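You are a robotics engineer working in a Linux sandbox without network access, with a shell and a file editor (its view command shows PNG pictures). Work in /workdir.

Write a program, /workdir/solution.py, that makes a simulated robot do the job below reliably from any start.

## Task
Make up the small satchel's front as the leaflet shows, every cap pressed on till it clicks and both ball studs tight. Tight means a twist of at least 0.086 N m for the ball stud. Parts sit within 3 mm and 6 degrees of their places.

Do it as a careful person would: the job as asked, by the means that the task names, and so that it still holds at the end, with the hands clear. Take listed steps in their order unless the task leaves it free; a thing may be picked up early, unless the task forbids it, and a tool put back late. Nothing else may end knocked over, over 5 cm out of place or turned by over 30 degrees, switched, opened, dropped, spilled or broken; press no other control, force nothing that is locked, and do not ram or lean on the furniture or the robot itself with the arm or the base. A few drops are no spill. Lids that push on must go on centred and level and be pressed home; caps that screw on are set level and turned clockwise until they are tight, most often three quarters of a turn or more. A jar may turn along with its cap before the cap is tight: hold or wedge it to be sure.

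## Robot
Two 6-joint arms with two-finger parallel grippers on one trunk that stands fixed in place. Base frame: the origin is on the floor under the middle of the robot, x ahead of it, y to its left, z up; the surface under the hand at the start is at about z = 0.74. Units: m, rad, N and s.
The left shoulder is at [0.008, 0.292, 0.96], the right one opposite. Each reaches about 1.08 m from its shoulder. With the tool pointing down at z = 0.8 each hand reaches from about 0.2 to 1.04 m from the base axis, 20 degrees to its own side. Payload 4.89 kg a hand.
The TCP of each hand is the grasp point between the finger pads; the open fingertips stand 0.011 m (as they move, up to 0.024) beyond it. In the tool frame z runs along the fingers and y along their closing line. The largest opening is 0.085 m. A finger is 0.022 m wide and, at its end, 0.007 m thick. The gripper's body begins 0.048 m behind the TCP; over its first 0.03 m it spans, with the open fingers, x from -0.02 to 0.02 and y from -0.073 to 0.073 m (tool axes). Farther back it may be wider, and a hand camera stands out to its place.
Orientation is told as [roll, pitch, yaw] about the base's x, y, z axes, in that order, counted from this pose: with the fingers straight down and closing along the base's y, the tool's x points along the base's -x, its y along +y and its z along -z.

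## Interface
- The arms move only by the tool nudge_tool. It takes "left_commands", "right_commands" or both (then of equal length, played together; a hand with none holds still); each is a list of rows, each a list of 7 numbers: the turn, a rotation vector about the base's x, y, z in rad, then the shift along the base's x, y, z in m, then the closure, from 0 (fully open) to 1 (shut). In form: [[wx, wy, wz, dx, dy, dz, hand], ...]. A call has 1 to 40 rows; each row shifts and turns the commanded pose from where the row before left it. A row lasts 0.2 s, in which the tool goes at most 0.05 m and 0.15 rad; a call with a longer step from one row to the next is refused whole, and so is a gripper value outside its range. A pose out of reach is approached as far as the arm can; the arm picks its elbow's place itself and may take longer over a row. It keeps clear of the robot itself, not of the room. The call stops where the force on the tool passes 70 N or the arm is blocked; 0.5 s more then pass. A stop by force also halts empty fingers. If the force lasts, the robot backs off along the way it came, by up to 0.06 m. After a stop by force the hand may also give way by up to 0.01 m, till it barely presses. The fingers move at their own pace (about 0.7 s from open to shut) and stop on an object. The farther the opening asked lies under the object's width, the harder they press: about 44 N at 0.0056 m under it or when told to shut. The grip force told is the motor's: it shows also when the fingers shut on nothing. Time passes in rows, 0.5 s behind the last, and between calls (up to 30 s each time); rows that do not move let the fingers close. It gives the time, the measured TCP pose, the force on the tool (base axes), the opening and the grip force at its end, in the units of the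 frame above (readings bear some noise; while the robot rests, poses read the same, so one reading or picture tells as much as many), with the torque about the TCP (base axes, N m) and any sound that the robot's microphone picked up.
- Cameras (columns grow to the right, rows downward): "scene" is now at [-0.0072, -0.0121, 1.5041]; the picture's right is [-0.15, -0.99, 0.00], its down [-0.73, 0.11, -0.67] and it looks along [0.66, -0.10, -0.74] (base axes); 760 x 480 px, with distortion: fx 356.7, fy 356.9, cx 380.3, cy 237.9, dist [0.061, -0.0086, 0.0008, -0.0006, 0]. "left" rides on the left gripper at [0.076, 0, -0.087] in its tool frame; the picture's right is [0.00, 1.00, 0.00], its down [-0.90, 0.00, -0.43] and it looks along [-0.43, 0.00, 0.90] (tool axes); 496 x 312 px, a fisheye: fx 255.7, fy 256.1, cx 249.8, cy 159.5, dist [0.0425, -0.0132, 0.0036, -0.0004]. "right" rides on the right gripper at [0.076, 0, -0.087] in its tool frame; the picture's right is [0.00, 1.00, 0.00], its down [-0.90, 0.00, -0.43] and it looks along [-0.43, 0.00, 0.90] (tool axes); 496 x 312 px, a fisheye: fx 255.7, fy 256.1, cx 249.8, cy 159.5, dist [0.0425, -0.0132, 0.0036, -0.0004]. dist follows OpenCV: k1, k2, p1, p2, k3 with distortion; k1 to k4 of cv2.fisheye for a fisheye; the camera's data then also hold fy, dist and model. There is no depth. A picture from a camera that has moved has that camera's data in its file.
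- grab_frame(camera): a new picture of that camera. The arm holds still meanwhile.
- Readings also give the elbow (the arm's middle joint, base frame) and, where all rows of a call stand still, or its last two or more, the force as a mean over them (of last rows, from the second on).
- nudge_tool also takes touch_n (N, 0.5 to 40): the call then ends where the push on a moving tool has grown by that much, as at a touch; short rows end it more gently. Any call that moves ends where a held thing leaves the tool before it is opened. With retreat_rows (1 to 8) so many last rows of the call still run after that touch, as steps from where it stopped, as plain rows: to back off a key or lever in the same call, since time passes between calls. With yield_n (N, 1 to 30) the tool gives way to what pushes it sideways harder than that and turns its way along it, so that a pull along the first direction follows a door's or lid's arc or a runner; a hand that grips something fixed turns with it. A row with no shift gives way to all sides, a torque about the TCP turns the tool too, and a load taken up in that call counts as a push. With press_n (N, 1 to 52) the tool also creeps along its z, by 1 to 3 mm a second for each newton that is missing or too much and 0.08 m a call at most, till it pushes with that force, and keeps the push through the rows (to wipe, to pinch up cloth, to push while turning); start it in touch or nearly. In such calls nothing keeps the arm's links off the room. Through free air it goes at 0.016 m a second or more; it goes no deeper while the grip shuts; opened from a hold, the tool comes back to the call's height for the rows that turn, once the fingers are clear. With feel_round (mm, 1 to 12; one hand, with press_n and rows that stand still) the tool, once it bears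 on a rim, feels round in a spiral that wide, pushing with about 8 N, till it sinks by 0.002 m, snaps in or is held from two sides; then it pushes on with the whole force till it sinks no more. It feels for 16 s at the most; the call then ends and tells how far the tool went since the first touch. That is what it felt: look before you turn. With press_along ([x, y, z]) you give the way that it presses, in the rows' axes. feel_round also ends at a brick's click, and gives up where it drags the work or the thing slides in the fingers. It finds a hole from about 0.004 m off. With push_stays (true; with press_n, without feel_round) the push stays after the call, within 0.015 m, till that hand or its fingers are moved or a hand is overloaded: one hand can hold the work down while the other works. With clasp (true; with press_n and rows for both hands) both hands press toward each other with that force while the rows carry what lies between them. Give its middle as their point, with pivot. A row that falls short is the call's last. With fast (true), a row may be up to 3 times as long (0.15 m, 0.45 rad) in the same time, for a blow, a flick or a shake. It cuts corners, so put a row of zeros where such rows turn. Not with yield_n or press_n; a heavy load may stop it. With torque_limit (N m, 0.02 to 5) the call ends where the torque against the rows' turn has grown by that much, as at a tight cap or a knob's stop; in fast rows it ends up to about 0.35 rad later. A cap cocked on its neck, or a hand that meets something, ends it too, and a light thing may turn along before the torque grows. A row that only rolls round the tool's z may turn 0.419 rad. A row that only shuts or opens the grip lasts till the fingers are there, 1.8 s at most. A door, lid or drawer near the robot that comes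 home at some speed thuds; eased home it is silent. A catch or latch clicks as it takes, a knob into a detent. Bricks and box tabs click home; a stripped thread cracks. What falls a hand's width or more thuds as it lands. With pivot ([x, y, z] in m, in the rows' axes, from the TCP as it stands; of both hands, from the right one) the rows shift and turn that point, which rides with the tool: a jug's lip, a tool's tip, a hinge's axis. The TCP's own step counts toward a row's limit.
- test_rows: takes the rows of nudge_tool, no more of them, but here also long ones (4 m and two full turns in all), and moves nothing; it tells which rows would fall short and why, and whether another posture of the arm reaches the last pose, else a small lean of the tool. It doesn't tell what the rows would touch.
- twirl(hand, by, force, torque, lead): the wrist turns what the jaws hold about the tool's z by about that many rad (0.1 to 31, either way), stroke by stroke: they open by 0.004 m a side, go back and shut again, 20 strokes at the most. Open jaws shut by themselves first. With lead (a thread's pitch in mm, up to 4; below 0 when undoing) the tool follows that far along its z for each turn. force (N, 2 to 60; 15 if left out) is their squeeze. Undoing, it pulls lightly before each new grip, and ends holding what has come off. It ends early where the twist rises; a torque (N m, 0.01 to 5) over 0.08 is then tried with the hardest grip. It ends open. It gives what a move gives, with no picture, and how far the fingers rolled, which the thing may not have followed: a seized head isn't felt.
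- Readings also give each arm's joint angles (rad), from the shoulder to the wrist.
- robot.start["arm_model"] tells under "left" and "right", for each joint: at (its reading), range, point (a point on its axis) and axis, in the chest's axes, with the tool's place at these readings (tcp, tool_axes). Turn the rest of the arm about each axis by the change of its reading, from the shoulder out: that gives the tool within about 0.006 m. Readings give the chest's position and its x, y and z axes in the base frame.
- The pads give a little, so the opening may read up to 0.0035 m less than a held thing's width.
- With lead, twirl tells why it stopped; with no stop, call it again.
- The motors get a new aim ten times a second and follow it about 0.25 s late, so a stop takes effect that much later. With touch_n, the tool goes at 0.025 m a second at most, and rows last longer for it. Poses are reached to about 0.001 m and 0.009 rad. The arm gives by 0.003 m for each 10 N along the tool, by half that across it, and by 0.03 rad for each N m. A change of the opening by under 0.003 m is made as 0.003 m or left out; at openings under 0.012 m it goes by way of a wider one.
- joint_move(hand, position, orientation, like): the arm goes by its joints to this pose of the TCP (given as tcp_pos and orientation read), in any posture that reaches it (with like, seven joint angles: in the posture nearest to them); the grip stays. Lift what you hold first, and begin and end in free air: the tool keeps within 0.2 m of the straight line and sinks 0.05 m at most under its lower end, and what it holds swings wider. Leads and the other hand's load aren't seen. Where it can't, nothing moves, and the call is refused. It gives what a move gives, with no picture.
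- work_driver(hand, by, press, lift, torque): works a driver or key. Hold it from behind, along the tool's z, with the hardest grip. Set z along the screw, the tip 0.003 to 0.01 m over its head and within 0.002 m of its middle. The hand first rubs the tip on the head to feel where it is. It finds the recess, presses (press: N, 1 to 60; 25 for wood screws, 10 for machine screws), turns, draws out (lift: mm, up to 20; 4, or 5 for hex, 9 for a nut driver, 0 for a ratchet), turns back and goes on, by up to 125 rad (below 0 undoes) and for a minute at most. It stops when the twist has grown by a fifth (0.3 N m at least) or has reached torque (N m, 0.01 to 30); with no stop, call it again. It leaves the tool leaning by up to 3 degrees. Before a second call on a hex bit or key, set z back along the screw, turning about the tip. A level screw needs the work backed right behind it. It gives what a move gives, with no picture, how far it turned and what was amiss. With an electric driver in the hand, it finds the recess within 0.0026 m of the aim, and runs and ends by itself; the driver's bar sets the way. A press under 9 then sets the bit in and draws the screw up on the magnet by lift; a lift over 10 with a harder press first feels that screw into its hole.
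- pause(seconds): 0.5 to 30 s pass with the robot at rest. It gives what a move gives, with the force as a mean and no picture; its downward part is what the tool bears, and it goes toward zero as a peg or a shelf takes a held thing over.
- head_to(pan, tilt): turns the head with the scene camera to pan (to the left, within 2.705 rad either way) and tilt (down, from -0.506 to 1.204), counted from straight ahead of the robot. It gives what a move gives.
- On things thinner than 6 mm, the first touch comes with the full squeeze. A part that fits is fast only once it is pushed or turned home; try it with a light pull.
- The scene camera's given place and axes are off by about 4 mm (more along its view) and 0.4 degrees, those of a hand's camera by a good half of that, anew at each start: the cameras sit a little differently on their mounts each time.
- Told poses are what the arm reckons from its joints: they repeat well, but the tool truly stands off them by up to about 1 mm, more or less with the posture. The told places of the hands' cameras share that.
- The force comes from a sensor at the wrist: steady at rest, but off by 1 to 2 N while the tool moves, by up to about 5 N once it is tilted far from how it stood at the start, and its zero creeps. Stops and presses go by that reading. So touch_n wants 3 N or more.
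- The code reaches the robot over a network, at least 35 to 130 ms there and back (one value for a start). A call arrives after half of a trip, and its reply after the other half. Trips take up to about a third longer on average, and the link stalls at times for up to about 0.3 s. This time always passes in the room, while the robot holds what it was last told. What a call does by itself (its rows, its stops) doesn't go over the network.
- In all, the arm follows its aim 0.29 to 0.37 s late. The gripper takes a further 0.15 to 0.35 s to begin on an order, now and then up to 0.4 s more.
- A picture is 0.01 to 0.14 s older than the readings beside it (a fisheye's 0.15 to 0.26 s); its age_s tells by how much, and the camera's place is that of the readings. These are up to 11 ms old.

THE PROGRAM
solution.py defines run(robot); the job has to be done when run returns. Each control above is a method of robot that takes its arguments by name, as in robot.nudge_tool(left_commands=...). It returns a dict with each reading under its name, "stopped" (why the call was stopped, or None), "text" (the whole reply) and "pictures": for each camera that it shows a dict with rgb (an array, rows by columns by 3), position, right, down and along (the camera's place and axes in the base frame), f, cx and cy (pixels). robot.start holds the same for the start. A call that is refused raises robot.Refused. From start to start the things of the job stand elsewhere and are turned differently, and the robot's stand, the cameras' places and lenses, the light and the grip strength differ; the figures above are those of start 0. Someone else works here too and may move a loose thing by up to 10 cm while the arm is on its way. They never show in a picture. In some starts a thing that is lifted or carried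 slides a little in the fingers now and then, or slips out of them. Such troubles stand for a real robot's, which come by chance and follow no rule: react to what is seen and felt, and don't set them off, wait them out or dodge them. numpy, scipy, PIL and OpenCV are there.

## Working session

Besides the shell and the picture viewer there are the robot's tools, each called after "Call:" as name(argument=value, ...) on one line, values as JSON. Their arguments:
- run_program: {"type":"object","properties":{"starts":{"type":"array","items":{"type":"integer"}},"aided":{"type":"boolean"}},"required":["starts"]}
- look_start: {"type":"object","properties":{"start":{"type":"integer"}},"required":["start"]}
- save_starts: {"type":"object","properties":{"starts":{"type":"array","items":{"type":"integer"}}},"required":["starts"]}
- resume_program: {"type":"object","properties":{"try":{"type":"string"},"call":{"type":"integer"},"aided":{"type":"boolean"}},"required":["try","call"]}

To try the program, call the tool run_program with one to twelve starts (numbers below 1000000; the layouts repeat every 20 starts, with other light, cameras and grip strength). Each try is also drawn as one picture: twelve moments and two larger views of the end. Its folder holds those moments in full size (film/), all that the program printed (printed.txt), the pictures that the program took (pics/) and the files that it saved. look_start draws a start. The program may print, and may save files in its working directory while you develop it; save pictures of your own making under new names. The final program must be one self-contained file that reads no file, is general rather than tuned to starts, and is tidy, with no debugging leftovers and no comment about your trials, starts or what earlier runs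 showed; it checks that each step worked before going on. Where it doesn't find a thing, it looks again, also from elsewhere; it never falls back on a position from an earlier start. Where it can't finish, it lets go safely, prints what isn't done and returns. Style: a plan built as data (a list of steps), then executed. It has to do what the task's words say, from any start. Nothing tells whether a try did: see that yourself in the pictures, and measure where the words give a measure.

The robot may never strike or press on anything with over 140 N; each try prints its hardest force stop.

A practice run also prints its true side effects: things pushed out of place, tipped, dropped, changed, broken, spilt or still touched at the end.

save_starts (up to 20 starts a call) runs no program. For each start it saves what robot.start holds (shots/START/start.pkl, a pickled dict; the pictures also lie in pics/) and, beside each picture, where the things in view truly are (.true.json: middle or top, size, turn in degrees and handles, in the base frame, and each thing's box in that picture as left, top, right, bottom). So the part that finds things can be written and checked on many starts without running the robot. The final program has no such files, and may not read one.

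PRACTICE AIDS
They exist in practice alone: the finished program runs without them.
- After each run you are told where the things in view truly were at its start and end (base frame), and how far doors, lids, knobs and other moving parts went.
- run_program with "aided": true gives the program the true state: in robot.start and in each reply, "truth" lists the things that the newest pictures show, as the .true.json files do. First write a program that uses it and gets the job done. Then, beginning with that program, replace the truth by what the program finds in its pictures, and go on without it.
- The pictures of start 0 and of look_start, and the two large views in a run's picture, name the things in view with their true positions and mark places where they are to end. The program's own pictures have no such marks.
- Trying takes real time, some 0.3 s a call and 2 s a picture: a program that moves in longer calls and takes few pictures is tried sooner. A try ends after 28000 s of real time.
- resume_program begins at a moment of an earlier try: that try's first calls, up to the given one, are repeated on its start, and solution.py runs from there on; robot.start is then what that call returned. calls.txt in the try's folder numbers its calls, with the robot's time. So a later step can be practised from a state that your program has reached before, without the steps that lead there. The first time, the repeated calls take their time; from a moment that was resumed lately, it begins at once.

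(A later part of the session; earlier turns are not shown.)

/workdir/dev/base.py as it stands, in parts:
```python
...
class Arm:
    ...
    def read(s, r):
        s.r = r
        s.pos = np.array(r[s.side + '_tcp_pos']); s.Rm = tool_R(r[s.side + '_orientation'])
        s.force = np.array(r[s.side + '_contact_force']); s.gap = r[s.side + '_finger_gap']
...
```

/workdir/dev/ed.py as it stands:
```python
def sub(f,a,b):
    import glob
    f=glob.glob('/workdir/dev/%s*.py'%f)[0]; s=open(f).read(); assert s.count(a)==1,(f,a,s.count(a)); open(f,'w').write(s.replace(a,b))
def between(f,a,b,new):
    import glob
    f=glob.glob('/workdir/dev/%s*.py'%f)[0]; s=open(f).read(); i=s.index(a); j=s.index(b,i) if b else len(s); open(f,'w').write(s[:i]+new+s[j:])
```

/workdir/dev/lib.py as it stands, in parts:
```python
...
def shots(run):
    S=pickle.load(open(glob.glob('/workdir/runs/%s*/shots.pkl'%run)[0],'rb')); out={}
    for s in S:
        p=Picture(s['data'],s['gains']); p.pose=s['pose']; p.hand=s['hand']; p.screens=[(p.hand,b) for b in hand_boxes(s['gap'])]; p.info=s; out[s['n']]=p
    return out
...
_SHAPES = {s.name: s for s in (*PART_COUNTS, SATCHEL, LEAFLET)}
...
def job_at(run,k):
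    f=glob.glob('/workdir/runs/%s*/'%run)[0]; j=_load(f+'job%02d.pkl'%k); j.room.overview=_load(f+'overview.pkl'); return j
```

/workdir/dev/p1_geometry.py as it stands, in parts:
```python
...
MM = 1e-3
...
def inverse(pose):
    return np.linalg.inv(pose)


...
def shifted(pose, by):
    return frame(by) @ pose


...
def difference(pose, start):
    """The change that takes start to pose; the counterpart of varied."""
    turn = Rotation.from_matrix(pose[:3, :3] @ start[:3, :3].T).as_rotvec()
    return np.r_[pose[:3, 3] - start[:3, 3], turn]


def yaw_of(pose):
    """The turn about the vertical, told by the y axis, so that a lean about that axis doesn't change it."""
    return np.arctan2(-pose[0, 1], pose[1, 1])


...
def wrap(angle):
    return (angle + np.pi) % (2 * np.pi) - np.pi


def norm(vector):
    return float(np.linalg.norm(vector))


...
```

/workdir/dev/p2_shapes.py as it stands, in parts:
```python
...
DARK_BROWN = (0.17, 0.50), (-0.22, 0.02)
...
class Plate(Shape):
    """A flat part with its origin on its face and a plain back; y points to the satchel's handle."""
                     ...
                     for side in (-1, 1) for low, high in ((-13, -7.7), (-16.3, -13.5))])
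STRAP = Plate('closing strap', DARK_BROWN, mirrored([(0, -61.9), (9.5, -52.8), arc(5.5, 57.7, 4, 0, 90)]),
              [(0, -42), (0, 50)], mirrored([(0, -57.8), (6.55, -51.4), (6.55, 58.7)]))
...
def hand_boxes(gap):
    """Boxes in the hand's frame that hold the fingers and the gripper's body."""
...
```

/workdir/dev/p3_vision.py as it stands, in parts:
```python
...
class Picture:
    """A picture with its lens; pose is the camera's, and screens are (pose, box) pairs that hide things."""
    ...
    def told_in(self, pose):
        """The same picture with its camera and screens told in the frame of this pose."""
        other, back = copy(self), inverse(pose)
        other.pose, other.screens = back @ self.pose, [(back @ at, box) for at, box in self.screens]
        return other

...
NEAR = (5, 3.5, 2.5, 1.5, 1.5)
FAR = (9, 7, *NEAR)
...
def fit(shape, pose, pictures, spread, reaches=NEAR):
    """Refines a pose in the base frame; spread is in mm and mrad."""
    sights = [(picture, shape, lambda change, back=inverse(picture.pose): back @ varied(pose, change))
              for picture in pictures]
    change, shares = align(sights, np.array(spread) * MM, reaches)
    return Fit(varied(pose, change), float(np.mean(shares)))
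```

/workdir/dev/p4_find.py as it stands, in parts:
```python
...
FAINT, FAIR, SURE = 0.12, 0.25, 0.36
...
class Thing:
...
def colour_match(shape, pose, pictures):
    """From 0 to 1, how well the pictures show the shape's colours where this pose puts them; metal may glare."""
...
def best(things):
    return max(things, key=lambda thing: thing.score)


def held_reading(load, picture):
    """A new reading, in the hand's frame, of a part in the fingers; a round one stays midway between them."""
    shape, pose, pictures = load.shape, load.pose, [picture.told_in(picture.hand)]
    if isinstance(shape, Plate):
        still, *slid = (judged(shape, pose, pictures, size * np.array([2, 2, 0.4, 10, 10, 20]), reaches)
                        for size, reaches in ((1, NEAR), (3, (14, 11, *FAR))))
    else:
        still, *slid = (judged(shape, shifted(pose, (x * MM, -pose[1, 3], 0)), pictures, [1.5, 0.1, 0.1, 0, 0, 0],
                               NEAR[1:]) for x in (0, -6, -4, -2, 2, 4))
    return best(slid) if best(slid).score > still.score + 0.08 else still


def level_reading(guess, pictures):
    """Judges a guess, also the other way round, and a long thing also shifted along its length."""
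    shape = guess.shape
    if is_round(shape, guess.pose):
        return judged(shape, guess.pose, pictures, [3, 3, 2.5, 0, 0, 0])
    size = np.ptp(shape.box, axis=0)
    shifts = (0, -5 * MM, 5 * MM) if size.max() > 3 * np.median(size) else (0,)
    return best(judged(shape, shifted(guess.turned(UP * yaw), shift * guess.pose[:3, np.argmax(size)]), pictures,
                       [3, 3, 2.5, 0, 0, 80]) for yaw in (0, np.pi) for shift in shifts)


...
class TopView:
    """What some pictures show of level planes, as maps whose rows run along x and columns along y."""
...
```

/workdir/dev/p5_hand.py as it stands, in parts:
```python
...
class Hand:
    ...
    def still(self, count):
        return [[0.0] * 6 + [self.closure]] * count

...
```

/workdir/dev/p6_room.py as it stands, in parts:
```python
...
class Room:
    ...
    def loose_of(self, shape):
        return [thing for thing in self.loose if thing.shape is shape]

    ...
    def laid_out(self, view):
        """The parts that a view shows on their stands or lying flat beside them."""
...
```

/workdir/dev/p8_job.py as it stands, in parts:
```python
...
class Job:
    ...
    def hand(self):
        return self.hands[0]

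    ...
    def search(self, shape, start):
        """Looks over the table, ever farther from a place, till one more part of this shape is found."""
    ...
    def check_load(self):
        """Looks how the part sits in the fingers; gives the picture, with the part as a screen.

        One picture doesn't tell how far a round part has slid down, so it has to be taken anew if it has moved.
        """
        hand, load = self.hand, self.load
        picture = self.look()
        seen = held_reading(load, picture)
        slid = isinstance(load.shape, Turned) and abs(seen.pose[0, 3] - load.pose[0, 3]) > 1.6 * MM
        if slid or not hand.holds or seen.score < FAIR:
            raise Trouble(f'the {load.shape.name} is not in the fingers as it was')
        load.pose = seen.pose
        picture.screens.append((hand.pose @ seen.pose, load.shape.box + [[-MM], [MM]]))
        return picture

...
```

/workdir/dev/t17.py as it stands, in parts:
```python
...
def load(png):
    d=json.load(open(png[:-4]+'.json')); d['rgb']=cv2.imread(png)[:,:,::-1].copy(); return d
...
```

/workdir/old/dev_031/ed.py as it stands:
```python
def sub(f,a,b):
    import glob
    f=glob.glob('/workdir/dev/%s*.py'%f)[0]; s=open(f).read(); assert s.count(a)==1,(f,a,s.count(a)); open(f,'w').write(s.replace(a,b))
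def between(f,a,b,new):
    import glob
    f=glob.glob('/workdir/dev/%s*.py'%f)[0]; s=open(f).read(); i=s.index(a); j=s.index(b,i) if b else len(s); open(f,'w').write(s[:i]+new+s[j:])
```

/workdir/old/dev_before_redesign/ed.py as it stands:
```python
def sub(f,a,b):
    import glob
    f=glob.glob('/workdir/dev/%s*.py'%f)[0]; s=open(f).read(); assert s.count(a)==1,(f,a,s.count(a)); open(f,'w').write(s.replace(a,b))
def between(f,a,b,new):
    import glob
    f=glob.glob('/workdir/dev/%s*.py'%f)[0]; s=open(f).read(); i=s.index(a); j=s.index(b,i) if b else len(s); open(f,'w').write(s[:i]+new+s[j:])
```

```bash
cd /workdir; export OMP_NUM_THREADS=1 OPENBLAS_NUM_THREADS=1; python3 - <<'P'
exec(open('/workdir/dev/ed.py').read())
between('p4','def held_reading(','def level_reading(','''def held_reading(load, picture):
    """A new reading, in the hand's frame, of a part in the fingers; a round one stays midway between them."""
    shape, pose, pictures = load.shape, load.pose, [picture.told_in(picture.hand)]
    if isinstance(shape, Plate):
        fits = [fit(shape, pose, pictures, size * np.array([2, 2, 0.4, 10, 10, 20]), reaches)
                for size, reaches in ((1, NEAR), (3, (14, 11, *FAR)))]
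    else:
        fits = [fit(shape, shifted(pose, (x * MM, -pose[1, 3], 0)), pictures, [1.5, 0.1, 0.1, 0, 0, 0], NEAR[1:])
                for x in (0, -6, -4, -2, 2, 4)]
    # The fingers' shadow dulls the colours, so they count for less.
    still, *slid = (Thing(shape, result.pose, result.share * (0.5 + 0.5 * colour_match(shape, result.pose, pictures)))
                    for result in fits)
    return best(slid) if best(slid).score > still.score + 0.08 else still


''')
sub('p8',"> 1.6 * MM\n        if slid or not hand.holds or seen.score < FAIR:","> 1.2 * MM\n        if slid or not hand.holds or seen.score < (FAINT if self.plan_in_hand.thing.inspected else FAIR):")
sub('p2',"GREEN = ","CHESTNUT = (0.22, 0.50), (-0.28, 0.02)\nGREEN = ")
sub('p2',"STRAP = Plate('closing strap', DARK_BROWN,","STRAP = Plate('closing strap', CHESTNUT,")
P
cat > dev/t32.py <<'P'
# survey again on logged pictures
exec(open('/workdir/dev/lib.py').read())
import re
fs=sorted(glob.glob('runs/032_*/log.txt')+glob.glob('runs/030_*/log.txt')+glob.glob('runs/029_*/log.txt'))
for f in fs[int(sys.argv[1])::2]:
    run=f.split('/')[1]; L=open(f).read().splitlines(); S=shots(run); j=job_at(run,0)
    ns=[int(re.search(r'p(\d+)\]',l)[1]) for l in L if '=laid_out' in l]
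    straps=j.room.loose_of(STRAP); n=ns[1]; pics=[S[k] for k in (n-2,n-1,n)]
    room=copy(j.room); room.loose=[t for t in room.loose if t.shape is not STRAP]; c=room.boards[1].mean(0)
    found=[t for t in room.laid_out(TopView(pics,c,0.23)) if t.shape is STRAP]
    print(run,'old',['%.2f'%t.score for t in straps],'new',['%.2f d%.1f y%.1f'%(t.score,*min((norm(t.middle-s.middle)*1e3,np.degrees(wrap(yaw_of(t.pose)-yaw_of(s.pose)))) for s in straps)) for t in found],flush=True)
P
(python3 dev/t32.py 0 & python3 dev/t32.py 1; wait) | sort
```

```text
029_start46 old ['0.67', '0.67'] new ['0.61 d0.0 y0.0', '0.61 d0.0 y-0.0']
029_start47 old ['0.50', '0.49'] new ['0.48 d0.0 y0.0', '0.47 d0.3 y-0.0']
029_start48 old ['0.61', '0.58'] new ['0.60 d0.0 y0.0', '0.55 d0.0 y0.0']
029_start49 old ['0.44', '0.44'] new ['0.40 d0.0 y-0.0', '0.39 d0.0 y0.0']
029_start50 old ['0.55', '0.52'] new ['0.54 d0.0 y0.0', '0.51 d0.3 y-0.0']
029_start51 old ['0.47', '0.46'] new ['0.43 d0.0 y-0.0', '0.41 d0.0 y-0.0']
029_start52 old ['0.66', '0.65'] new ['0.65 d0.0 y0.0', '0.65 d0.0 y0.0']
029_start53 old ['0.66', '0.66'] new ['0.64 d0.0 y-0.0', '0.63 d0.0 y-0.0']
029_start54 old ['0.67', '0.61'] new ['0.66 d0.0 y-0.0', '0.60 d0.0 y-0.0']
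029_start55 old ['0.61', '0.61'] new ['0.59 d0.0 y-0.0', '0.59 d0.0 y0.0']
029_start56 old ['0.61', '0.59'] new ['0.58 d0.0 y0.0', '0.54 d0.0 y0.0']
029_start57 old ['0.64', '0.60'] new ['0.63 d0.0 y-0.0', '0.59 d0.0 y0.0']
030_start58 old ['0.61', '0.58'] new ['0.60 d0.0 y0.0', '0.56 d0.0 y0.0']
030_start59 old ['0.51', '0.51'] new ['0.48 d0.0 y0.0', '0.47 d0.0 y-0.0']
030_start60 old ['0.61', '0.57'] new ['0.58 d0.0 y-0.0', '0.54 d0.1 y0.0']
030_start61 old ['0.70', '0.68'] new ['0.67 d0.0 y-0.0', '0.64 d0.0 y-0.0']
030_start62 old ['0.59', '0.58'] new ['0.57 d0.0 y-0.0', '0.55 d0.1 y0.0']
030_start63 old ['0.65', '0.59'] new ['0.65 d0.0 y0.0', '0.57 d0.0 y-0.0']
030_start64 old ['0.57', '0.53'] new ['0.55 d0.0 y0.0', '0.51 d0.0 y-0.0']
030_start65 old ['0.48', '0.46'] new ['0.46 d0.0 y-0.0', '0.42 d0.0 y0.0']
030_start66 old ['0.63', '0.60'] new ['0.60 d0.0 y-0.0', '0.56 d0.0 y-0.0']
030_start67 old ['0.59', '0.56'] new ['0.57 d0.3 y0.0', '0.52 d0.0 y-0.0']
030_start69 old ['0.47', '0.42'] new ['0.43 d0.0 y-0.0', '0.39 d0.0 y-0.0']
032_start71 old ['0.61', '0.59'] new ['0.54 d0.0 y0.0', '0.53 d0.0 y0.0']
032_start73 old ['0.64', '0.64'] new ['0.63 d0.0 y0.0', '0.63 d0.1 y0.0']
032_start75 old ['0.60', '0.60'] new ['0.60 d0.0 y0.0', '0.59 d0.0 y-0.0']
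032_start77 old ['0.56', '0.56'] new ['0.54 d0.0 y-0.0', '0.52 d0.0 y-0.0']
032_start79 old ['0.61', '0.56'] new ['0.61 d0.0 y-0.0', '0.59 d0.0 y0.0']
032_start81 old ['0.68', '0.67'] new ['0.66 d0.0 y-0.0', '0.66 d0.0 y-0.0']
```

```bash
cd /workdir; export OMP_NUM_THREADS=1 OPENBLAS_NUM_THREADS=1; sed -i 's/^CHESTNUT = .*/CHESTNUT = (0.18, 0.50), (-0.27, 0.02)/' dev/p2_shapes.py; (python3 dev/t32.py 0 & python3 dev/t32.py 1; wait) 2>&1 | sort
```

```text
029_start46 old ['0.67', '0.67'] new ['0.67 d0.0 y0.0', '0.66 d0.0 y0.0']
029_start47 old ['0.50', '0.49'] new ['0.50 d0.0 y-0.0', '0.49 d0.3 y-0.0']
029_start48 old ['0.61', '0.58'] new ['0.61 d0.1 y0.0', '0.58 d0.0 y0.0']
029_start49 old ['0.44', '0.44'] new ['0.44 d0.0 y-0.0', '0.43 d0.0 y0.0']
029_start50 old ['0.55', '0.52'] new ['0.55 d0.0 y0.0', '0.52 d0.3 y-0.0']
029_start51 old ['0.47', '0.46'] new ['0.46 d0.0 y-0.0', '0.46 d0.0 y-0.0']
029_start52 old ['0.66', '0.65'] new ['0.66 d0.0 y0.0', '0.65 d0.0 y0.0']
029_start53 old ['0.66', '0.66'] new ['0.66 d0.0 y-0.0', '0.66 d0.0 y-0.0']
029_start54 old ['0.67', '0.61'] new ['0.67 d0.0 y-0.0', '0.61 d0.0 y-0.0']
029_start55 old ['0.61', '0.61'] new ['0.61 d0.0 y0.0', '0.61 d0.0 y0.0']
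029_start56 old ['0.61', '0.59'] new ['0.61 d0.0 y0.0', '0.59 d0.0 y0.0']
029_start57 old ['0.64', '0.60'] new ['0.64 d0.0 y-0.0', '0.60 d0.0 y-0.0']
030_start58 old ['0.61', '0.58'] new ['0.61 d0.0 y0.0', '0.58 d0.0 y0.0']
030_start59 old ['0.51', '0.51'] new ['0.50 d0.0 y0.0', '0.50 d0.0 y0.0']
030_start60 old ['0.61', '0.57'] new ['0.60 d0.0 y-0.0', '0.56 d0.0 y-0.0']
030_start61 old ['0.70', '0.68'] new ['0.70 d0.0 y0.0', '0.67 d0.0 y0.0']
030_start62 old ['0.59', '0.58'] new ['0.59 d0.0 y-0.0', '0.58 d0.1 y0.0']
030_start63 old ['0.65', '0.59'] new ['0.66 d0.0 y0.0', '0.59 d0.0 y-0.0']
030_start64 old ['0.57', '0.53'] new ['0.57 d0.0 y0.0', '0.53 d0.0 y-0.0']
030_start65 old ['0.48', '0.46'] new ['0.48 d0.0 y-0.0', '0.45 d0.0 y0.0']
030_start66 old ['0.63', '0.60'] new ['0.63 d0.0 y-0.0', '0.60 d0.0 y0.0']
030_start67 old ['0.59', '0.56'] new ['0.59 d0.3 y0.0', '0.55 d0.0 y-0.0']
030_start69 old ['0.47', '0.42'] new ['0.47 d0.0 y-0.0', '0.42 d0.0 y-0.0']
032_start71 old ['0.61', '0.59'] new ['0.60 d0.0 y0.0', '0.59 d0.0 y0.0']
032_start73 old ['0.64', '0.64'] new ['0.64 d0.0 y0.0', '0.64 d0.1 y0.0']
032_start75 old ['0.60', '0.60'] new ['0.60 d0.0 y0.0', '0.60 d0.0 y-0.0']
032_start77 old ['0.56', '0.56'] new ['0.56 d0.0 y-0.0', '0.56 d0.0 y-0.0']
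032_start79 old ['0.61', '0.56'] new ['0.62 d0.0 y-0.0', '0.60 d0.0 y0.0']
032_start81 old ['0.68', '0.67'] new ['0.68 d0.0 y-0.0', '0.67 d0.0 y0.0']
```

```bash
cd /workdir; ls; ls dev; awk 'length>120' dev/p*.py; wc -l dev/p*.py; cat dev/build.sh; cat dev/t30.py; grep -n "held_reading" -A28 dev/p4_*.py | head -80
```

```text
dev
old
pics
runs
shots
solution.py
start0
ba0.py
base.py
build.sh
cal1.py
cal2.py
cal3.py
cal4.py
chk.sh
crops.py
debug.py
e1.py
e2.py
e3.py
e4.py
ed.py
ends.py
lg.sh
lib.py
mc.sh
mountL.pkl
mountR.pkl
mounts.pkl
p1_geometry.py
p2_shapes.py
p3_vision.py
p4_find.py
p5_hand.py
p6_room.py
p7_plan.py
p8_job.py
room20.pkl
room21.pkl
room22.pkl
room23.pkl
room24.pkl
room25.pkl
room26.pkl
room27.pkl
room28.pkl
room29.pkl
room31.pkl
room33.pkl
room36.pkl
room37.pkl
room39.pkl
t1.py
t10.py
t11.py
t12.py
t13.py
t14.py
t15.py
t16.py
t17.py
t18.py
t19.py
t2.py
t20.py
t21.py
t22.py
t23.py
t24.py
t25.py
t26.py
t27.py
t28.py
t29.py
t3.py
t30.py
t31.py
t32.py
t4.py
t5.py
t6.py
t7.py
t8.py
t9.py
v10.py
v11.py
v12.py
v13.py
v14.py
v15.py
v16.py
v17.py
v7.py
v8.py
v9.py
x1.py
x2.py
x2b.py
x3.py
x4.py
x5.py
x6.py
x_common.py
   102 dev/p1_geometry.py
   264 dev/p2_shapes.py
   177 dev/p3_vision.py
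   309 dev/p4_find.py
   144 dev/p5_hand.py
   225 dev/p6_room.py
   280 dev/p7_plan.py
   566 dev/p8_job.py
  2067 total
#!/bin/bash
# build.sh [clean | FOLDER STEP]
cd /workdir
if [ "$1" = clean ]; then cat dev/p[0-9]_*.py > solution.py; else cat dev/p[0-9]_*.py dev/debug.py > solution.py; fi
if [ -n "$2" ]; then sed -i "s|^RESUME = None|RESUME = ('/workdir/runs/$1', $2)|" solution.py; fi
python3 -c "import ast;ast.parse(open('/workdir/solution.py').read())"
if [ -n "$INJECT" ]; then sed -i "s|^INJECT = None|INJECT = $INJECT|" solution.py; fi
exec(open('/workdir/dev/lib.py').read())
C=pickle.load(open('/tmp/held.pkl','rb')); R=[]
def pic(s):
    p=Picture(s['data'],s['gains']); p.pose=s['pose']; p.hand=s['hand']; p.screens=[(p.hand,b) for b in hand_boxes(s['gap'])]; return p
part=int(sys.argv[1])
for c in C[part::2]:
    shape=_SHAPES[c['shape']]
    if not isinstance(shape,Turned): continue
    p=pic(c['shot']); q=p.told_in(p.hand); load=inverse(p.hand)@c['pose']; load[1,3]=0
    r=[judged(shape,shifted(load,(x*1e-3,0,0)),[q],[1.5,0.08,0.08,0,0,0],NEAR[1:]) for x in (0,-6,-4,-2,2,4)]
    r=[(t.score,difference(t.pose,load)[0]*1e3) for t in r]
    far=max([(0,0)]+[x for x in r if abs(x[1])>1.6])
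    near=max([(0,0)]+[x for x in r if abs(x[1])<=1.6])
    if far[0]>near[0]-0.15 or near[0]<0.36: print(c['run'],c['n'],c['shape'],'feel',c['feel'],'nom %.2f %.1f'%r[0],'near %.2f %.1f'%near,'far %.2f %.1f'%far)
122:def held_reading(load, picture):
123-    """A new reading, in the hand's frame, of a part in the fingers; a round one stays midway between them."""
124-    shape, pose, pictures = load.shape, load.pose, [picture.told_in(picture.hand)]
125-    if isinstance(shape, Plate):
126-        fits = [fit(shape, pose, pictures, size * np.array([2, 2, 0.4, 10, 10, 20]), reaches)
127-                for size, reaches in ((1, NEAR), (3, (14, 11, *FAR)))]
128-    else:
129-        fits = [fit(shape, shifted(pose, (x * MM, -pose[1, 3], 0)), pictures, [1.5, 0.1, 0.1, 0, 0, 0], NEAR[1:])
130-                for x in (0, -6, -4, -2, 2, 4)]
131-    # The fingers' shadow dulls the colours, so they count for less.
132-    still, *slid = (Thing(shape, result.pose, result.share * (0.5 + 0.5 * colour_match(shape, result.pose, pictures)))
133-                    for result in fits)
134-    return best(slid) if best(slid).score > still.score + 0.08 else still
135-
136-
137-def level_reading(guess, pictures):
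138-    """Judges a guess, also the other way round, and a long thing also shifted along its length."""
139-    shape = guess.shape
140-    if is_round(shape, guess.pose):
141-        return judged(shape, guess.pose, pictures, [3, 3, 2.5, 0, 0, 0])
142-    size = np.ptp(shape.box, axis=0)
143-    shifts = (0, -5 * MM, 5 * MM) if size.max() > 3 * np.median(size) else (0,)
144-    return best(judged(shape, shifted(guess.turned(UP * yaw), shift * guess.pose[:3, np.argmax(size)]), pictures,
145-                       [3, 3, 2.5, 0, 0, 80]) for yaw in (0, np.pi) for shift in shifts)
146-
147-
148-def slanted_reading(thing, pictures):
149-    """The best reading in which the thing may be propped up at one side."""
150-    shape, spread = thing.shape, [5, 5, 6, 200, 200, 100]
```

```bash
cd /workdir; export OMP_NUM_THREADS=1 OPENBLAS_NUM_THREADS=1; cat dev/lib.py; grep -n "def check_load" -A40 dev/p8_job.py; cat > dev/t33.py <<'E'
exec(open('/workdir/dev/lib.py').read())
C=pickle.load(open('/tmp/held.pkl','rb')); R=[]
def pic(s):
    p=Picture(s['data'],s['gains']); p.pose=s['pose']; p.hand=s['hand']; p.screens=[(p.hand,b) for b in hand_boxes(s['gap'])]; return p
part=int(sys.argv[1])
for c in C[part::2]:
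    shape=_SHAPES[c['shape']]
    p=pic(c['shot']); load=inverse(p.hand)@c['pose']
    r=held_reading(Thing(shape,load),p)
    print(c['run'],c['n'],c['shape'],'feel',c['feel'],'score %.2f'%r.score,'d',np.round(difference(r.pose,load)[:3]*1e3,1),flush=True)
E
ls -la /tmp/held.pkl; (timeout 500 python3 dev/t33.py 0 > /tmp/h0.txt 2>&1 & timeout 500 python3 dev/t33.py 1 > /tmp/h1.txt 2>&1; wait); wc -l /tmp/h0.txt /tmp/h1.txt; cat /tmp/h0.txt /tmp/h1.txt | sort -t' ' -k7,7n | head -30
```

```text
import pickle, glob, os, sys, json, time
for _f in sorted(glob.glob('/workdir/dev/p[0-9]_*.py')):
    exec(compile(open(_f).read(), _f, 'exec'))
np.set_printoptions(precision=2, suppress=True, linewidth=200)
def overlay(pic, items, scale=3, box=None):
    im = cv2.resize((np.clip(pic.rgb[:, :, ::-1],0,1) * 255).astype(np.uint8), None, fx=scale, fy=scale, interpolation=cv2.INTER_CUBIC)
    allp = []
    for shape, T in items:
        pts, n, found, off, w = match_edges(pic, shape, inverse(pic.pose) @ T, 1.5)
        for (u, v), o, ww in zip(pic.project(carry(T, pts)), off, w):
            c = (0, 255, 0) if ww > 0.4 and abs(o) < 0.7 else (255, 0, 255)
            cv2.circle(im, (int(round((u + .5) * scale - .5)), int(round((v + .5) * scale - .5))), 0 if scale < 5 else 1, c, -1)
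            allp.append((u, v))
    if box is not None:
        cu, cv_ = (np.mean(allp, 0) if len(box) == 2 else box[2:]) if (allp or len(box) > 2) else (248, 156)
        im = cv2.getRectSubPix(im, (box[0] * scale, box[1] * scale), (float(int(cu * scale)) + .5, float(int(cv_ * scale)) + .5))
    return im
def grid(ims, cols):
    h = max(i.shape[0] for i in ims); w = max(i.shape[1] for i in ims)
    ims = [cv2.copyMakeBorder(i, 0, h - i.shape[0], 0, w - i.shape[1], cv2.BORDER_CONSTANT) for i in ims]
    while len(ims) % cols: ims.append(np.zeros_like(ims[0]))
    return np.vstack([np.hstack(ims[i:i + cols]) for i in range(0, len(ims), cols)])
def shots(run):
    S=pickle.load(open(glob.glob('/workdir/runs/%s*/shots.pkl'%run)[0],'rb')); out={}
    for s in S:
        p=Picture(s['data'],s['gains']); p.pose=s['pose']; p.hand=s['hand']; p.screens=[(p.hand,b) for b in hand_boxes(s['gap'])]; p.info=s; out[s['n']]=p
    return out
def raw(p,scale=2): return cv2.resize(p.info['data']['rgb'][:,:,::-1],None,fx=scale,fy=scale,interpolation=cv2.INTER_CUBIC)
_d=open('/workdir/dev/debug.py').read()
class _Spy: pass
_SHAPES = {s.name: s for s in (*PART_COUNTS, SATCHEL, LEAFLET)}
exec(_d[_d.index('def _pack'):_d.index('def _trace')])
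def job_at(run,k):
    f=glob.glob('/workdir/runs/%s*/'%run)[0]; j=_load(f+'job%02d.pkl'%k); j.room.overview=_load(f+'overview.pkl'); return j
299:    def check_load(self):
300-        """Looks how the part sits in the fingers; gives the picture, with the part as a screen.
301-
302-        One picture doesn't tell how far a round part has slid down, so it has to be taken anew if it has moved.
303-        """
304-        hand, load = self.hand, self.load
305-        picture = self.look()
306-        seen = held_reading(load, picture)
307-        slid = isinstance(load.shape, Turned) and abs(seen.pose[0, 3] - load.pose[0, 3]) > 1.2 * MM
308-        if slid or not hand.holds or seen.score < (FAINT if self.plan_in_hand.thing.inspected else FAIR):
309-            raise Trouble(f'the {load.shape.name} is not in the fingers as it was')
310-        load.pose = seen.pose
311-        picture.screens.append((hand.pose @ seen.pose, load.shape.box + [[-MM], [MM]]))
312-        return picture
313-
314-    def let_go(self, rise=0.03):
315-        self.load = None
316-        self.hand.set_gap(self.hand.gap + RELEASE)
317-        self.hand.move(lifted(self.hand.pose, rise), step=0.015)
318-
319-    def set_down(self, goal):
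320-        """Lets the part in the hand go on the table, and looks how it comes to lie."""
321-        hand, part, pose = self.hand, Thing(self.load.shape, goal), goal @ inverse(self.load.pose)
322-        self.travel(lifted(pose, 0.015))
323-        hand.feel(lifted(pose, -4 * MM), step=4 * MM)
324-        self.load, self.lost_at = None, part.middle
325-        hand.set_gap(FULL_GAP)
326-        hand.move(hand.pose @ frame(0.04 * UP))
327-        self.room.loose.append(part)
328-        self.inspect(part)
329-
330-    def drag(self, drag):
331-        hand, thing = drag.hand, drag.thing
332-        self.use(hand)
333-        hand.ask_gap(0)
334-        self.travel(lifted(drag.pose, 0.02))
335-        self.room.failures.append((hand.side, drag.pose))
336-        hand.feel(lifted(drag.pose, -0.008))
337-        pressed = lifted(hand.pose, (-4.5 if thing.shape is SATCHEL else -2) * MM)
338-        hand.play(hand.rows([pressed, shifted(pressed, drag.way)], 5 * MM))
339-        hand.play(hand.rows([lifted(hand.pose, 0.035)]))
-rw-r--r-- 1 agent agent 226199652 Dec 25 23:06 /tmp/held.pkl
  243 /tmp/h0.txt
  243 /tmp/h1.txt
  486 total
029_start46 15 flap panel feel 1.7 score 0.81 d [ 0.5 -0.3  0. ]
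029_start46 18 pocket panel feel 2.6 score 0.78 d [-0.3 -0.2  0.5]
029_start46 21 rivet cap feel 2.5 score 0.77 d [-0.   0.2  0. ]
029_start46 24 rivet cap feel 2.6 score 0.72 d [-0.1 -0.8  0. ]
029_start46 27 cat badge feel 1.4 score 0.78 d [ 0.4  0.1 -0. ]
029_start46 30 nose cap feel 2.9 score 0.72 d [ 0.1  0.2 -0. ]
029_start46 33 eye cap feel 2.8 score 0.77 d [-0.4  0.2 -0. ]
029_start46 36 eye cap feel 2.7 score 0.69 d [-0.3  0.1 -0. ]
029_start46 39 closing strap feel 1.0 score 0.81 d [0.2 0.3 0. ]
029_start46 42 closing strap feel 1.3 score 0.80 d [-0.  -0.2  0.2]
029_start46 45 ring tab feel 3.4 score 0.60 d [-0.1  0.2  0.2]
029_start46 48 ring tab feel 1.7 score 0.56 d [-0.  -0.   0.2]
029_start46 51 rivet cap feel 2.7 score 0.70 d [-0.2 -0.2  0. ]
029_start46 54 rivet cap feel 2.6 score 0.61 d [-0.1  0.5  0. ]
029_start46 59 rivet cap feel 2.5 score 0.40 d [-0.2  0.2  0. ]
029_start46 64 rivet cap feel 2.7 score 0.64 d [ 0.3 -0.   0. ]
029_start46 67 silver concho feel 2.7 score 0.76 d [ 0.2 -0.6  0. ]
029_start46 70 silver concho feel 2.3 score 0.75 d [ 0.1 -0.3  0. ]
029_start46 79 ball stud feel 5.3 score 0.65 d [-0.2 -0.4 -0. ]
029_start46 86 ball stud feel 5.0 score 0.65 d [-0.1 -0.1 -0. ]
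029_start47 106 ball stud feel 4.4 score 0.62 d [ 0.1  0.1 -0. ]
029_start47 15 flap panel feel 3.1 score 0.70 d [ 0.2 -0.4  0.5]
029_start47 18 pocket panel feel 2.5 score 0.68 d [-0.  -0.1  0.6]
029_start47 21 rivet cap feel 2.2 score 0.68 d [-0.2 -0.2  0. ]
029_start47 24 rivet cap feel 2.8 score 0.68 d [0.2 0.8 0. ]
029_start47 27 cat badge feel 1.4 score 0.65 d [-0.1  0.   0. ]
029_start47 30 nose cap feel 3.2 score 0.46 d [ 0.   0.7 -0. ]
029_start47 33 eye cap feel 2.2 score 0.62 d [ 0.  -0.1 -0. ]
029_start47 36 eye cap feel 2.8 score 0.67 d [0.4 0.3 0. ]
029_start47 39 closing strap feel 1.1 score 0.70 d [0.1 0.1 0.2]
```

```bash
cd /workdir; cat dev/p7_plan.py
```

```text
# ---------------------------------------------------------------- choosing grasps and ways

OPENINGS = (10 * MM, 4 * MM)  # how much wider than a part the fingers open to take it, at ease and if need be
RELEASE = 6 * MM  # the same to let it go
ROUGH = 7  # the cost from which a grasp will do only for setting a part down elsewhere
YAWS = np.radians(np.arange(0, 360, 15))
LEANS = (-48, -45, -38, -30, -15, 15, 30, 38, 45, 52, 60, 68, 75, 80, 84, 88)  # degrees; below 0 the camera is under

# Where plates are pinched, the best first: the point on the face, the axis that the fingers close along, and the width.
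PLATE_PINCHES = {
    FLAP: [((x, 0), 'y', 56.2) for x in (0, -35, 35, -70, 70)],
    POCKET: [((x, 0), 'y', 54.2) for x in (0, -35, 35, -70, 70)],
    BADGE: [((0, 1), 'x', 54.2), ((0, -8), 'x', 54.2), ((0, 10), 'x', 54.2), ((0, -5.7), 'y', 37.5),
            ((0, -15), 'x', 54.2), ((0, 18), 'x', 54.2)],
    STRAP: [((0, y), 'x', 19.0) for y in (2, -11, 15, -24, 28, -40, 48)],
    TAB: [((0, 5.5), 'x', 20.0), ((0, -3), 'x', 20.0), ((0, -11), 'x', 20.0), ((0, 21.5), 'x', 27.0),
          ((0, 11.5), 'y', 51.5)],
}


@dataclass
class Grasp:
    pose: np.ndarray  # of the hand, in the part's frame
    width: float
    opening: float
    spare: float  # how much deeper the fingers are to go if nothing stops them
    lean: float
    cost: float


@dataclass
class Move:
    """A hand takes a thing to a goal: its seat if the move is final, else a free spot."""

    hand: Hand
    thing: Thing
    grasp: Grasp
    goal: np.ndarray
    cost: float
    final: bool = False


@dataclass
class Drag:
    """A hand sets its shut fingertips on a thing, at this pose, and draws it along."""

    hand: Hand
    thing: Thing
    pose: np.ndarray
    way: np.ndarray
    cost: float


def cheapest(options):
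    return min((option for option in options if option and option.cost < np.inf),
               key=lambda option: option.cost, default=None)


def grasps_of(thing):
    """The ways to take a thing as it lies, the best first; lengths are given in mm."""
    shape, tilt, grasps = thing.shape, thing.resting_tilt, []
    spin = np.arctan2(-thing.pose[2, 1], -thing.pose[2, 0]) if tilt == 90 else 0
    axes = level((0, 0, 0), spin) @ leaning(-tilt)
    slant = np.cross(axes[:3, 2], thing.pose[2, :3])
    bases = [(0, axes)] + [(ROUGH, frame(turn=slant) @ axes)] * (norm(slant) > 0.06)

    def add(cost, pinch, yaw, width, bite, lean=0.0, shift=0.0, spare=0.0):
        """The fingertips reach bite past the pinch, which lies shift off the middle of the pads."""
        for rough, base in bases:
            pose = (frame(np.array(pinch) * MM) @ base @ level((0, 0, 0), yaw) @ leaning(lean)
                    @ frame((-shift * MM, 0, finger_reach(width * MM) - bite * MM)))
            sag = width / 2 * abs(axes[:3, 2] @ pose[:3, 1])
            for narrow, opening in enumerate(OPENINGS):
                grasps.append(Grasp(pose, width * MM, opening, (spare + sag) * MM, lean,
                                    cost + rough + abs(lean) / 10 + 2.5 * narrow))

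    def add_upright(cost, pinch, yaw, width, bite, spare=0.0):
        for shift in (0, -2, 2, -4, 4, -8, 8):
            add(cost + abs(shift) / 5, pinch, yaw, width, bite, 0, shift, spare)

    def add_leaning(cost, pinch, yaw, width, bite, depth):
        """Grasps whose lowest corner is depth under the pinch."""
        for lean in LEANS:
            inset = min(11, (depth - bite * np.cos(np.radians(lean))) / np.sin(np.radians(abs(lean))))
            add(cost, pinch, yaw, width, bite, lean, np.sign(lean) * (11 - inset), 0.5)

    if isinstance(shape, Plate):
        for rank, ((x, y), axis, width) in enumerate(PLATE_PINCHES[shape]):
            for yaw in np.array([0, np.pi]) + (axis == 'x') * np.pi / 2:
                for cost, bite in enumerate((2.6, 1.4, 0.4)):
                    add(0.7 * rank + cost ** 2, (x, y, -2), yaw, width, bite, spare=2.6 - bite)
                add_leaning(0.7 * rank + 2, (x, y, -2), yaw, width, 1, 1.4)
    elif tilt == 0:
        pinches = {STUD: [(6, 3.5, 0), (18.2, 7, 0)], CONCHO: [(4, 5, 0), (4, 3.4, 1.6), (4, 2.4, 2.6)]}
        for cost, (height, bite, spare) in enumerate(pinches.get(shape, [(4, 2.8, 0.3), (4, 2, 1.1)])):
            for yaw in YAWS:
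                for lean, shift in ((0, 0), (0, 2), (0, 4), (0, 8), (6, -6), (12, 6), (20, 6), (28, 7), (36, 7)):
                    for sign in (1, -1)[:1 + (shift != 0)]:
                        add(2 * cost + abs(shift) / 5, (0, 0, height), yaw, 2 * shape.radius / MM, bite,
                            sign * lean, sign * shift, spare)
    elif tilt == 180:
        for yaw in YAWS:
            add_leaning(0, (0, 0, 2.1), yaw, 2 * shape.radius / MM, 2.4, shape.height / MM - 2.8)
            for cost, bite in ((0, 3.4), (3, 0)):
                add_upright(cost, (0, 0, 2.1), yaw, 2 * shape.radius / MM, bite, 0.6 * (3.4 - bite))
    else:
        radius, length = shape.radius / MM, shape.height / MM
        for turn in (0, np.pi):
            pinches = [(height, turn, 2 * radius, bite, 2 * rank) for rank, (height, bite)
                       in enumerate([(18.2, 5), (4, 4), (4, 2)] if shape is STUD else [(2.1, 3)])]
            for height, yaw, width, bite, cost in [*pinches, (length / 2, turn + np.pi / 2, length, 3.5, 1)]:
                add_leaning(cost, (0, 0, height), yaw, width, bite, radius - 1.1)
                add_upright(cost, (0, 0, height), yaw, width, bite + 1)
                for rank, shallow in enumerate((1.5, 0, -2) if width == length else (1.5,)):
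                    add_upright(cost + 3 + rank, (0, 0, height), yaw, width, shallow, 3 - shallow)
    return sorted(grasps, key=lambda grasp: grasp.cost)


def releases(thing, grasp, spot, seat_yaw, may_stay):
    """(cost, pose) goals for letting a thing go over a spot: nearer to upright, or as it lay if it may stay so."""
    shape, held, goals = thing.shape, inverse(grasp.pose), []
    righted = max(0.05, min(shape.tipping, np.radians(thing.resting_tilt) - 1))
    for lean in {round(-np.degrees(np.arctan2(held[0, 2], held[2, 2])), 1), grasp.lean, *LEANS}:
        part = Thing(shape, leaning(lean) @ held)
        tilt = tilt_of(part.pose)
        lowest = min(part.floor, carry(leaning(lean), hand_points(round(grasp.width, 3)))[:, 2].min(),
                     WRIST * np.cos(np.radians(lean)) - WRIST_RADIUS - 6 * MM)
        rights = tilt < righted and part.floor - lowest < shape.fall
        if abs(lean) < 90 and rights and part.points[:, 2].max() < 0.04 or may_stay and lean == grasp.lean:
            pose = shifted(part.pose, -np.r_[part.middle[:2], lowest])
            for yaw in YAWS:
                goal = level(spot, yaw) @ pose
                askew = abs(wrap(yaw_of(goal) - seat_yaw)) * isinstance(shape, Plate)
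                goals.append((10 + 10 * tilt + 250 * (part.floor - lowest) + 2 * askew, goal))
    return sorted(goals, key=lambda goal: goal[0])


def best_move(space, hands, thing, grasps, goals_for):
    """The cheapest way for one hand to take the thing to one of the (cost, pose) goals for its grasp, or None."""
    move, bound = None, np.inf
    for grasp in grasps:
        for extra, hand in enumerate(hands):
            start = grasp.cost + 0.5 * extra
            if start < bound:
                start += space.rate(hand, thing.pose @ grasp.pose, grasp.width + grasp.opening)
            for cost, goal in goals_for(grasp) if start < bound else ():
                if start + cost < bound:
                    cost += start + space.rate(hand, lifted(goal, 2 * MM) @ grasp.pose, grasp.width + RELEASE)
                    if cost < bound:
                        move, bound = Move(hand, thing, grasp, goal, cost), cost
    return move


def move_to_spot(room, hands, thing, which):
    """The move that takes the thing to one of the free spots, where it comes to lie better, or None."""
    spot = room.free_spots(thing)[which]
    elsewhere = norm(thing.middle - spot) > 0.06
    return best_move(Space(room, thing), hands, thing, grasps_of(thing),
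                     lambda grasp: releases(thing, grasp, spot, yaw_of(room.satchel), elsewhere))


def next_move(room, hands, thing, seat):
    """The move that takes the thing to its seat, or to a free spot if it can't be held truly as it lies, or None."""
    shape = thing.shape
    perched = tilt_of(thing.pose) > 0.1 or abs(room.rested(thing, np.inf).floor - thing.floor) > MM
    if thing.resting_tilt == 0 and not (perched and isinstance(shape, Turned)):
        yaws = YAWS if isinstance(shape, Turned) else [0]
        seats = [(0, room.satchel @ seat @ level((0, 0, 0), yaw)) for yaw in yaws]
        grasps = [grasp for grasp in grasps_of(thing) if grasp.cost < ROUGH and (shape is not STUD or grasp.lean == 0)]
        move = best_move(Space(room, thing), hands, thing, grasps, lambda grasp: seats)
        if move:
            move.final = True
            return move
    return move_to_spot(room, hands, thing, 0)


def clear_neighbour(room, hands, thing):
    """The move that sets aside another loose part, if that frees this one, or None."""
    for other in room.loose:
        if other is not thing and norm(other.middle - thing.middle) < other.shape.reach + thing.shape.reach + 0.02:
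            without = copy(room)
            without.forget(other)
            move = move_to_spot(without, hands, thing, 0) and move_to_spot(room, hands, other, 1)
            if move:
                return move
    return None


def best_drag(space, hands, thing, top, ways, heading):
    """The cheapest way to draw a thing by its top along one of the ways, or None."""
    drags = []
    for yaw in heading + YAWS[::3]:
        for lean, shift in ((0, 0), (0, 5), (0, -5), (8, -8), (-8, 8), (0, 10), (0, -10)):
            pose = level(top, yaw) @ leaning(lean) @ frame((-shift * MM, 0, finger_reach(0)))
            for hand in hands:
                cost = space.rate(hand, lifted(pose, 1.5 * MM), 0) + abs(shift) / 3 + 0.5 * (hand is not hands[0])
                drags += [Drag(hand, thing, pose, way, cost) for way in ways if cost < np.inf]
    for drag in sorted(drags, key=lambda drag: drag.cost):
        steps = np.linspace(UP * 1.5 * MM, drag.way + UP * 1.5 * MM, 2 + int(norm(drag.way) / 0.01))
        if thing.shape is SATCHEL or all(space.cost(drag.hand, shifted(drag.pose, step), 0) < np.inf for step in steps):
            return drag
    return None


def topple(room, hands, thing):
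    """The drag that lays a part that stands on its edge on its back, or else on its face, or None."""
    points = thing.points
    ridge = points[points[:, 2] > points[:, 2].max() - 4 * MM]
    top = np.r_[ridge[:, :2].mean(0), ridge[:, 2].max()]
    ways = [side * 0.025 * unit(thing.pose[:3, 2] * (1, 1, 0)) for side in (-1, 1)]
    return best_drag(Space(room, thing), hands, thing, top, ways, yaw_of(thing.pose))


def drag_free(room, hands, thing):
    """The shortest drag that brings a part to where the fingers have ample room, else just enough, or None."""
    space, heading, floor = Space(room, thing), yaw_of(room.satchel), thing.floor
    body = carry(thing.pose, thing.shape.upper_spots(thing.pose)[1])
    body[:, 2] = np.maximum(body[:, 2] - 2.5 * MM, floor + 1.5 * MM)
    clear = body[space.heights.at(body) < body[:, 2]]
    top = thing.middle + UP * (thing.shape.radius if thing.resting_tilt == 90 else thing.shape.height / 2)
    slant = np.radians(thing.resting_tilt) - tilt_of(thing.pose)
    flat = Thing(thing.shape, thing.turned(slant * unit(np.cross(UP, thing.pose[:3, 2]))))
    grasps = [grasp for grasp in grasps_of(flat) if grasp.lean == 0 and grasp.cost < 2.5]
    for limit, length in product((1.5, 3), (0.02, 0.04, 0.06, 0.09, 0.12, 0.16)):
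        ways = []
        for way in (length * level((0, 0, 0), heading + yaw)[:3, 0] for yaw in YAWS):
            path = clear + np.linspace(0, way, 2 + int(length / 0.004))[:, None]
            under = space.heights.at(body + way).max()
            end = shifted(flat.pose, way + UP * (under - flat.floor))
            if (np.all(space.heights.at(path) < path[..., 2]) and -0.012 < under - floor < 0.003 and end[0, 3] > 0.38
                    and any(space.rate(hand, end @ grasp.pose, grasp.width + 2 * grasp.opening) < limit
                            for grasp in grasps for hand in hands)):
                ways.append(way)
        drag = ways and best_drag(space, hands, thing, top, ways, heading)
        if drag:
            return drag
    return None


def drag_satchel(room, hands, thing):
    """The drag that takes the satchel a little away from a part that lies under its handle or against its side."""
    place = carry(inverse(room.satchel), thing.middle)[:2] / SATCHEL.box[1, :2]
    axis = np.argmax(abs(place))
    way = room.satchel_home - room.satchel[:3, 3] - 0.038 * np.sign(place[axis]) * room.satchel[:3, axis]
    if not 1 < abs(place[axis]) < 1.6 or norm(way) < 0.01:
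        return None
    satchel = Thing(SATCHEL, room.satchel)
    return best_drag(Space(room), hands, satchel, room.satchel[:3, 3], [way * (1, 1, 0)], yaw_of(room.satchel))


def viewpoints(space, hand, point, height, count):
    """Poses from which the hand's camera sees a point from different sides, and their cost."""
    options = []
    for yaw in np.arange(-8, 9) * 0.3:
        for ahead, higher in ((0.01, 0), (0.05, 0), (0.09, 0), (0.01, 0.03), (-0.04, 0.03), (0.01, 0.06)):
            pose = level(point, yaw) @ frame((-ahead, 0, height + higher))
            options.append((space.rate(hand, pose, FULL_GAP, 0.02) + 20 * (abs(ahead - 0.01) + higher)
                            + 3 * space.hides(point, (pose @ CAMERA_MOUNT)[:3, 3]), pose))
    chosen, total = [], 0.0
    for cost, pose in sorted(options, key=lambda option: option[0]):
        if len(chosen) < count and cost < np.inf and all(abs(yaw_of(pose) - yaw_of(other)) > 0.85 for other in chosen):
            chosen.append(pose)
            total += cost
    return sorted(chosen, key=yaw_of), total + 10 * (count - len(chosen))


def way_to(space, hand, goal, load):
    """Poses that lead up and across, in clear air, to a place over the goal."""
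    gap = max(hand.gap, FULL_GAP * (1 - hand.closure))
    for by_middle in (False, True):
        for height in (0.80, 0.82, 0.84, 0.86, 0.88, 0.91, 0.95, 1.0):
            first, last = (lifted(pose, max(0, height - pose[2, 3])) for pose in (hand.pose, goal))
            middle = np.array([0.52, 0.12 * hand.outward, max(height, 0.90)])
            corners = [first, *(level(middle, yaw_of(pose)) for pose in (first, last) if by_middle), last]
            path = [pose for start, end in zip(corners, corners[1:]) for pose in glide(start, end, 0.015, 0.15)]
            if all(space.cost(hand, pose, gap, 0.015, load) < np.inf for pose in path):
                return corners
    raise Blocked(f'the {hand.side} hand has no clear way')
```

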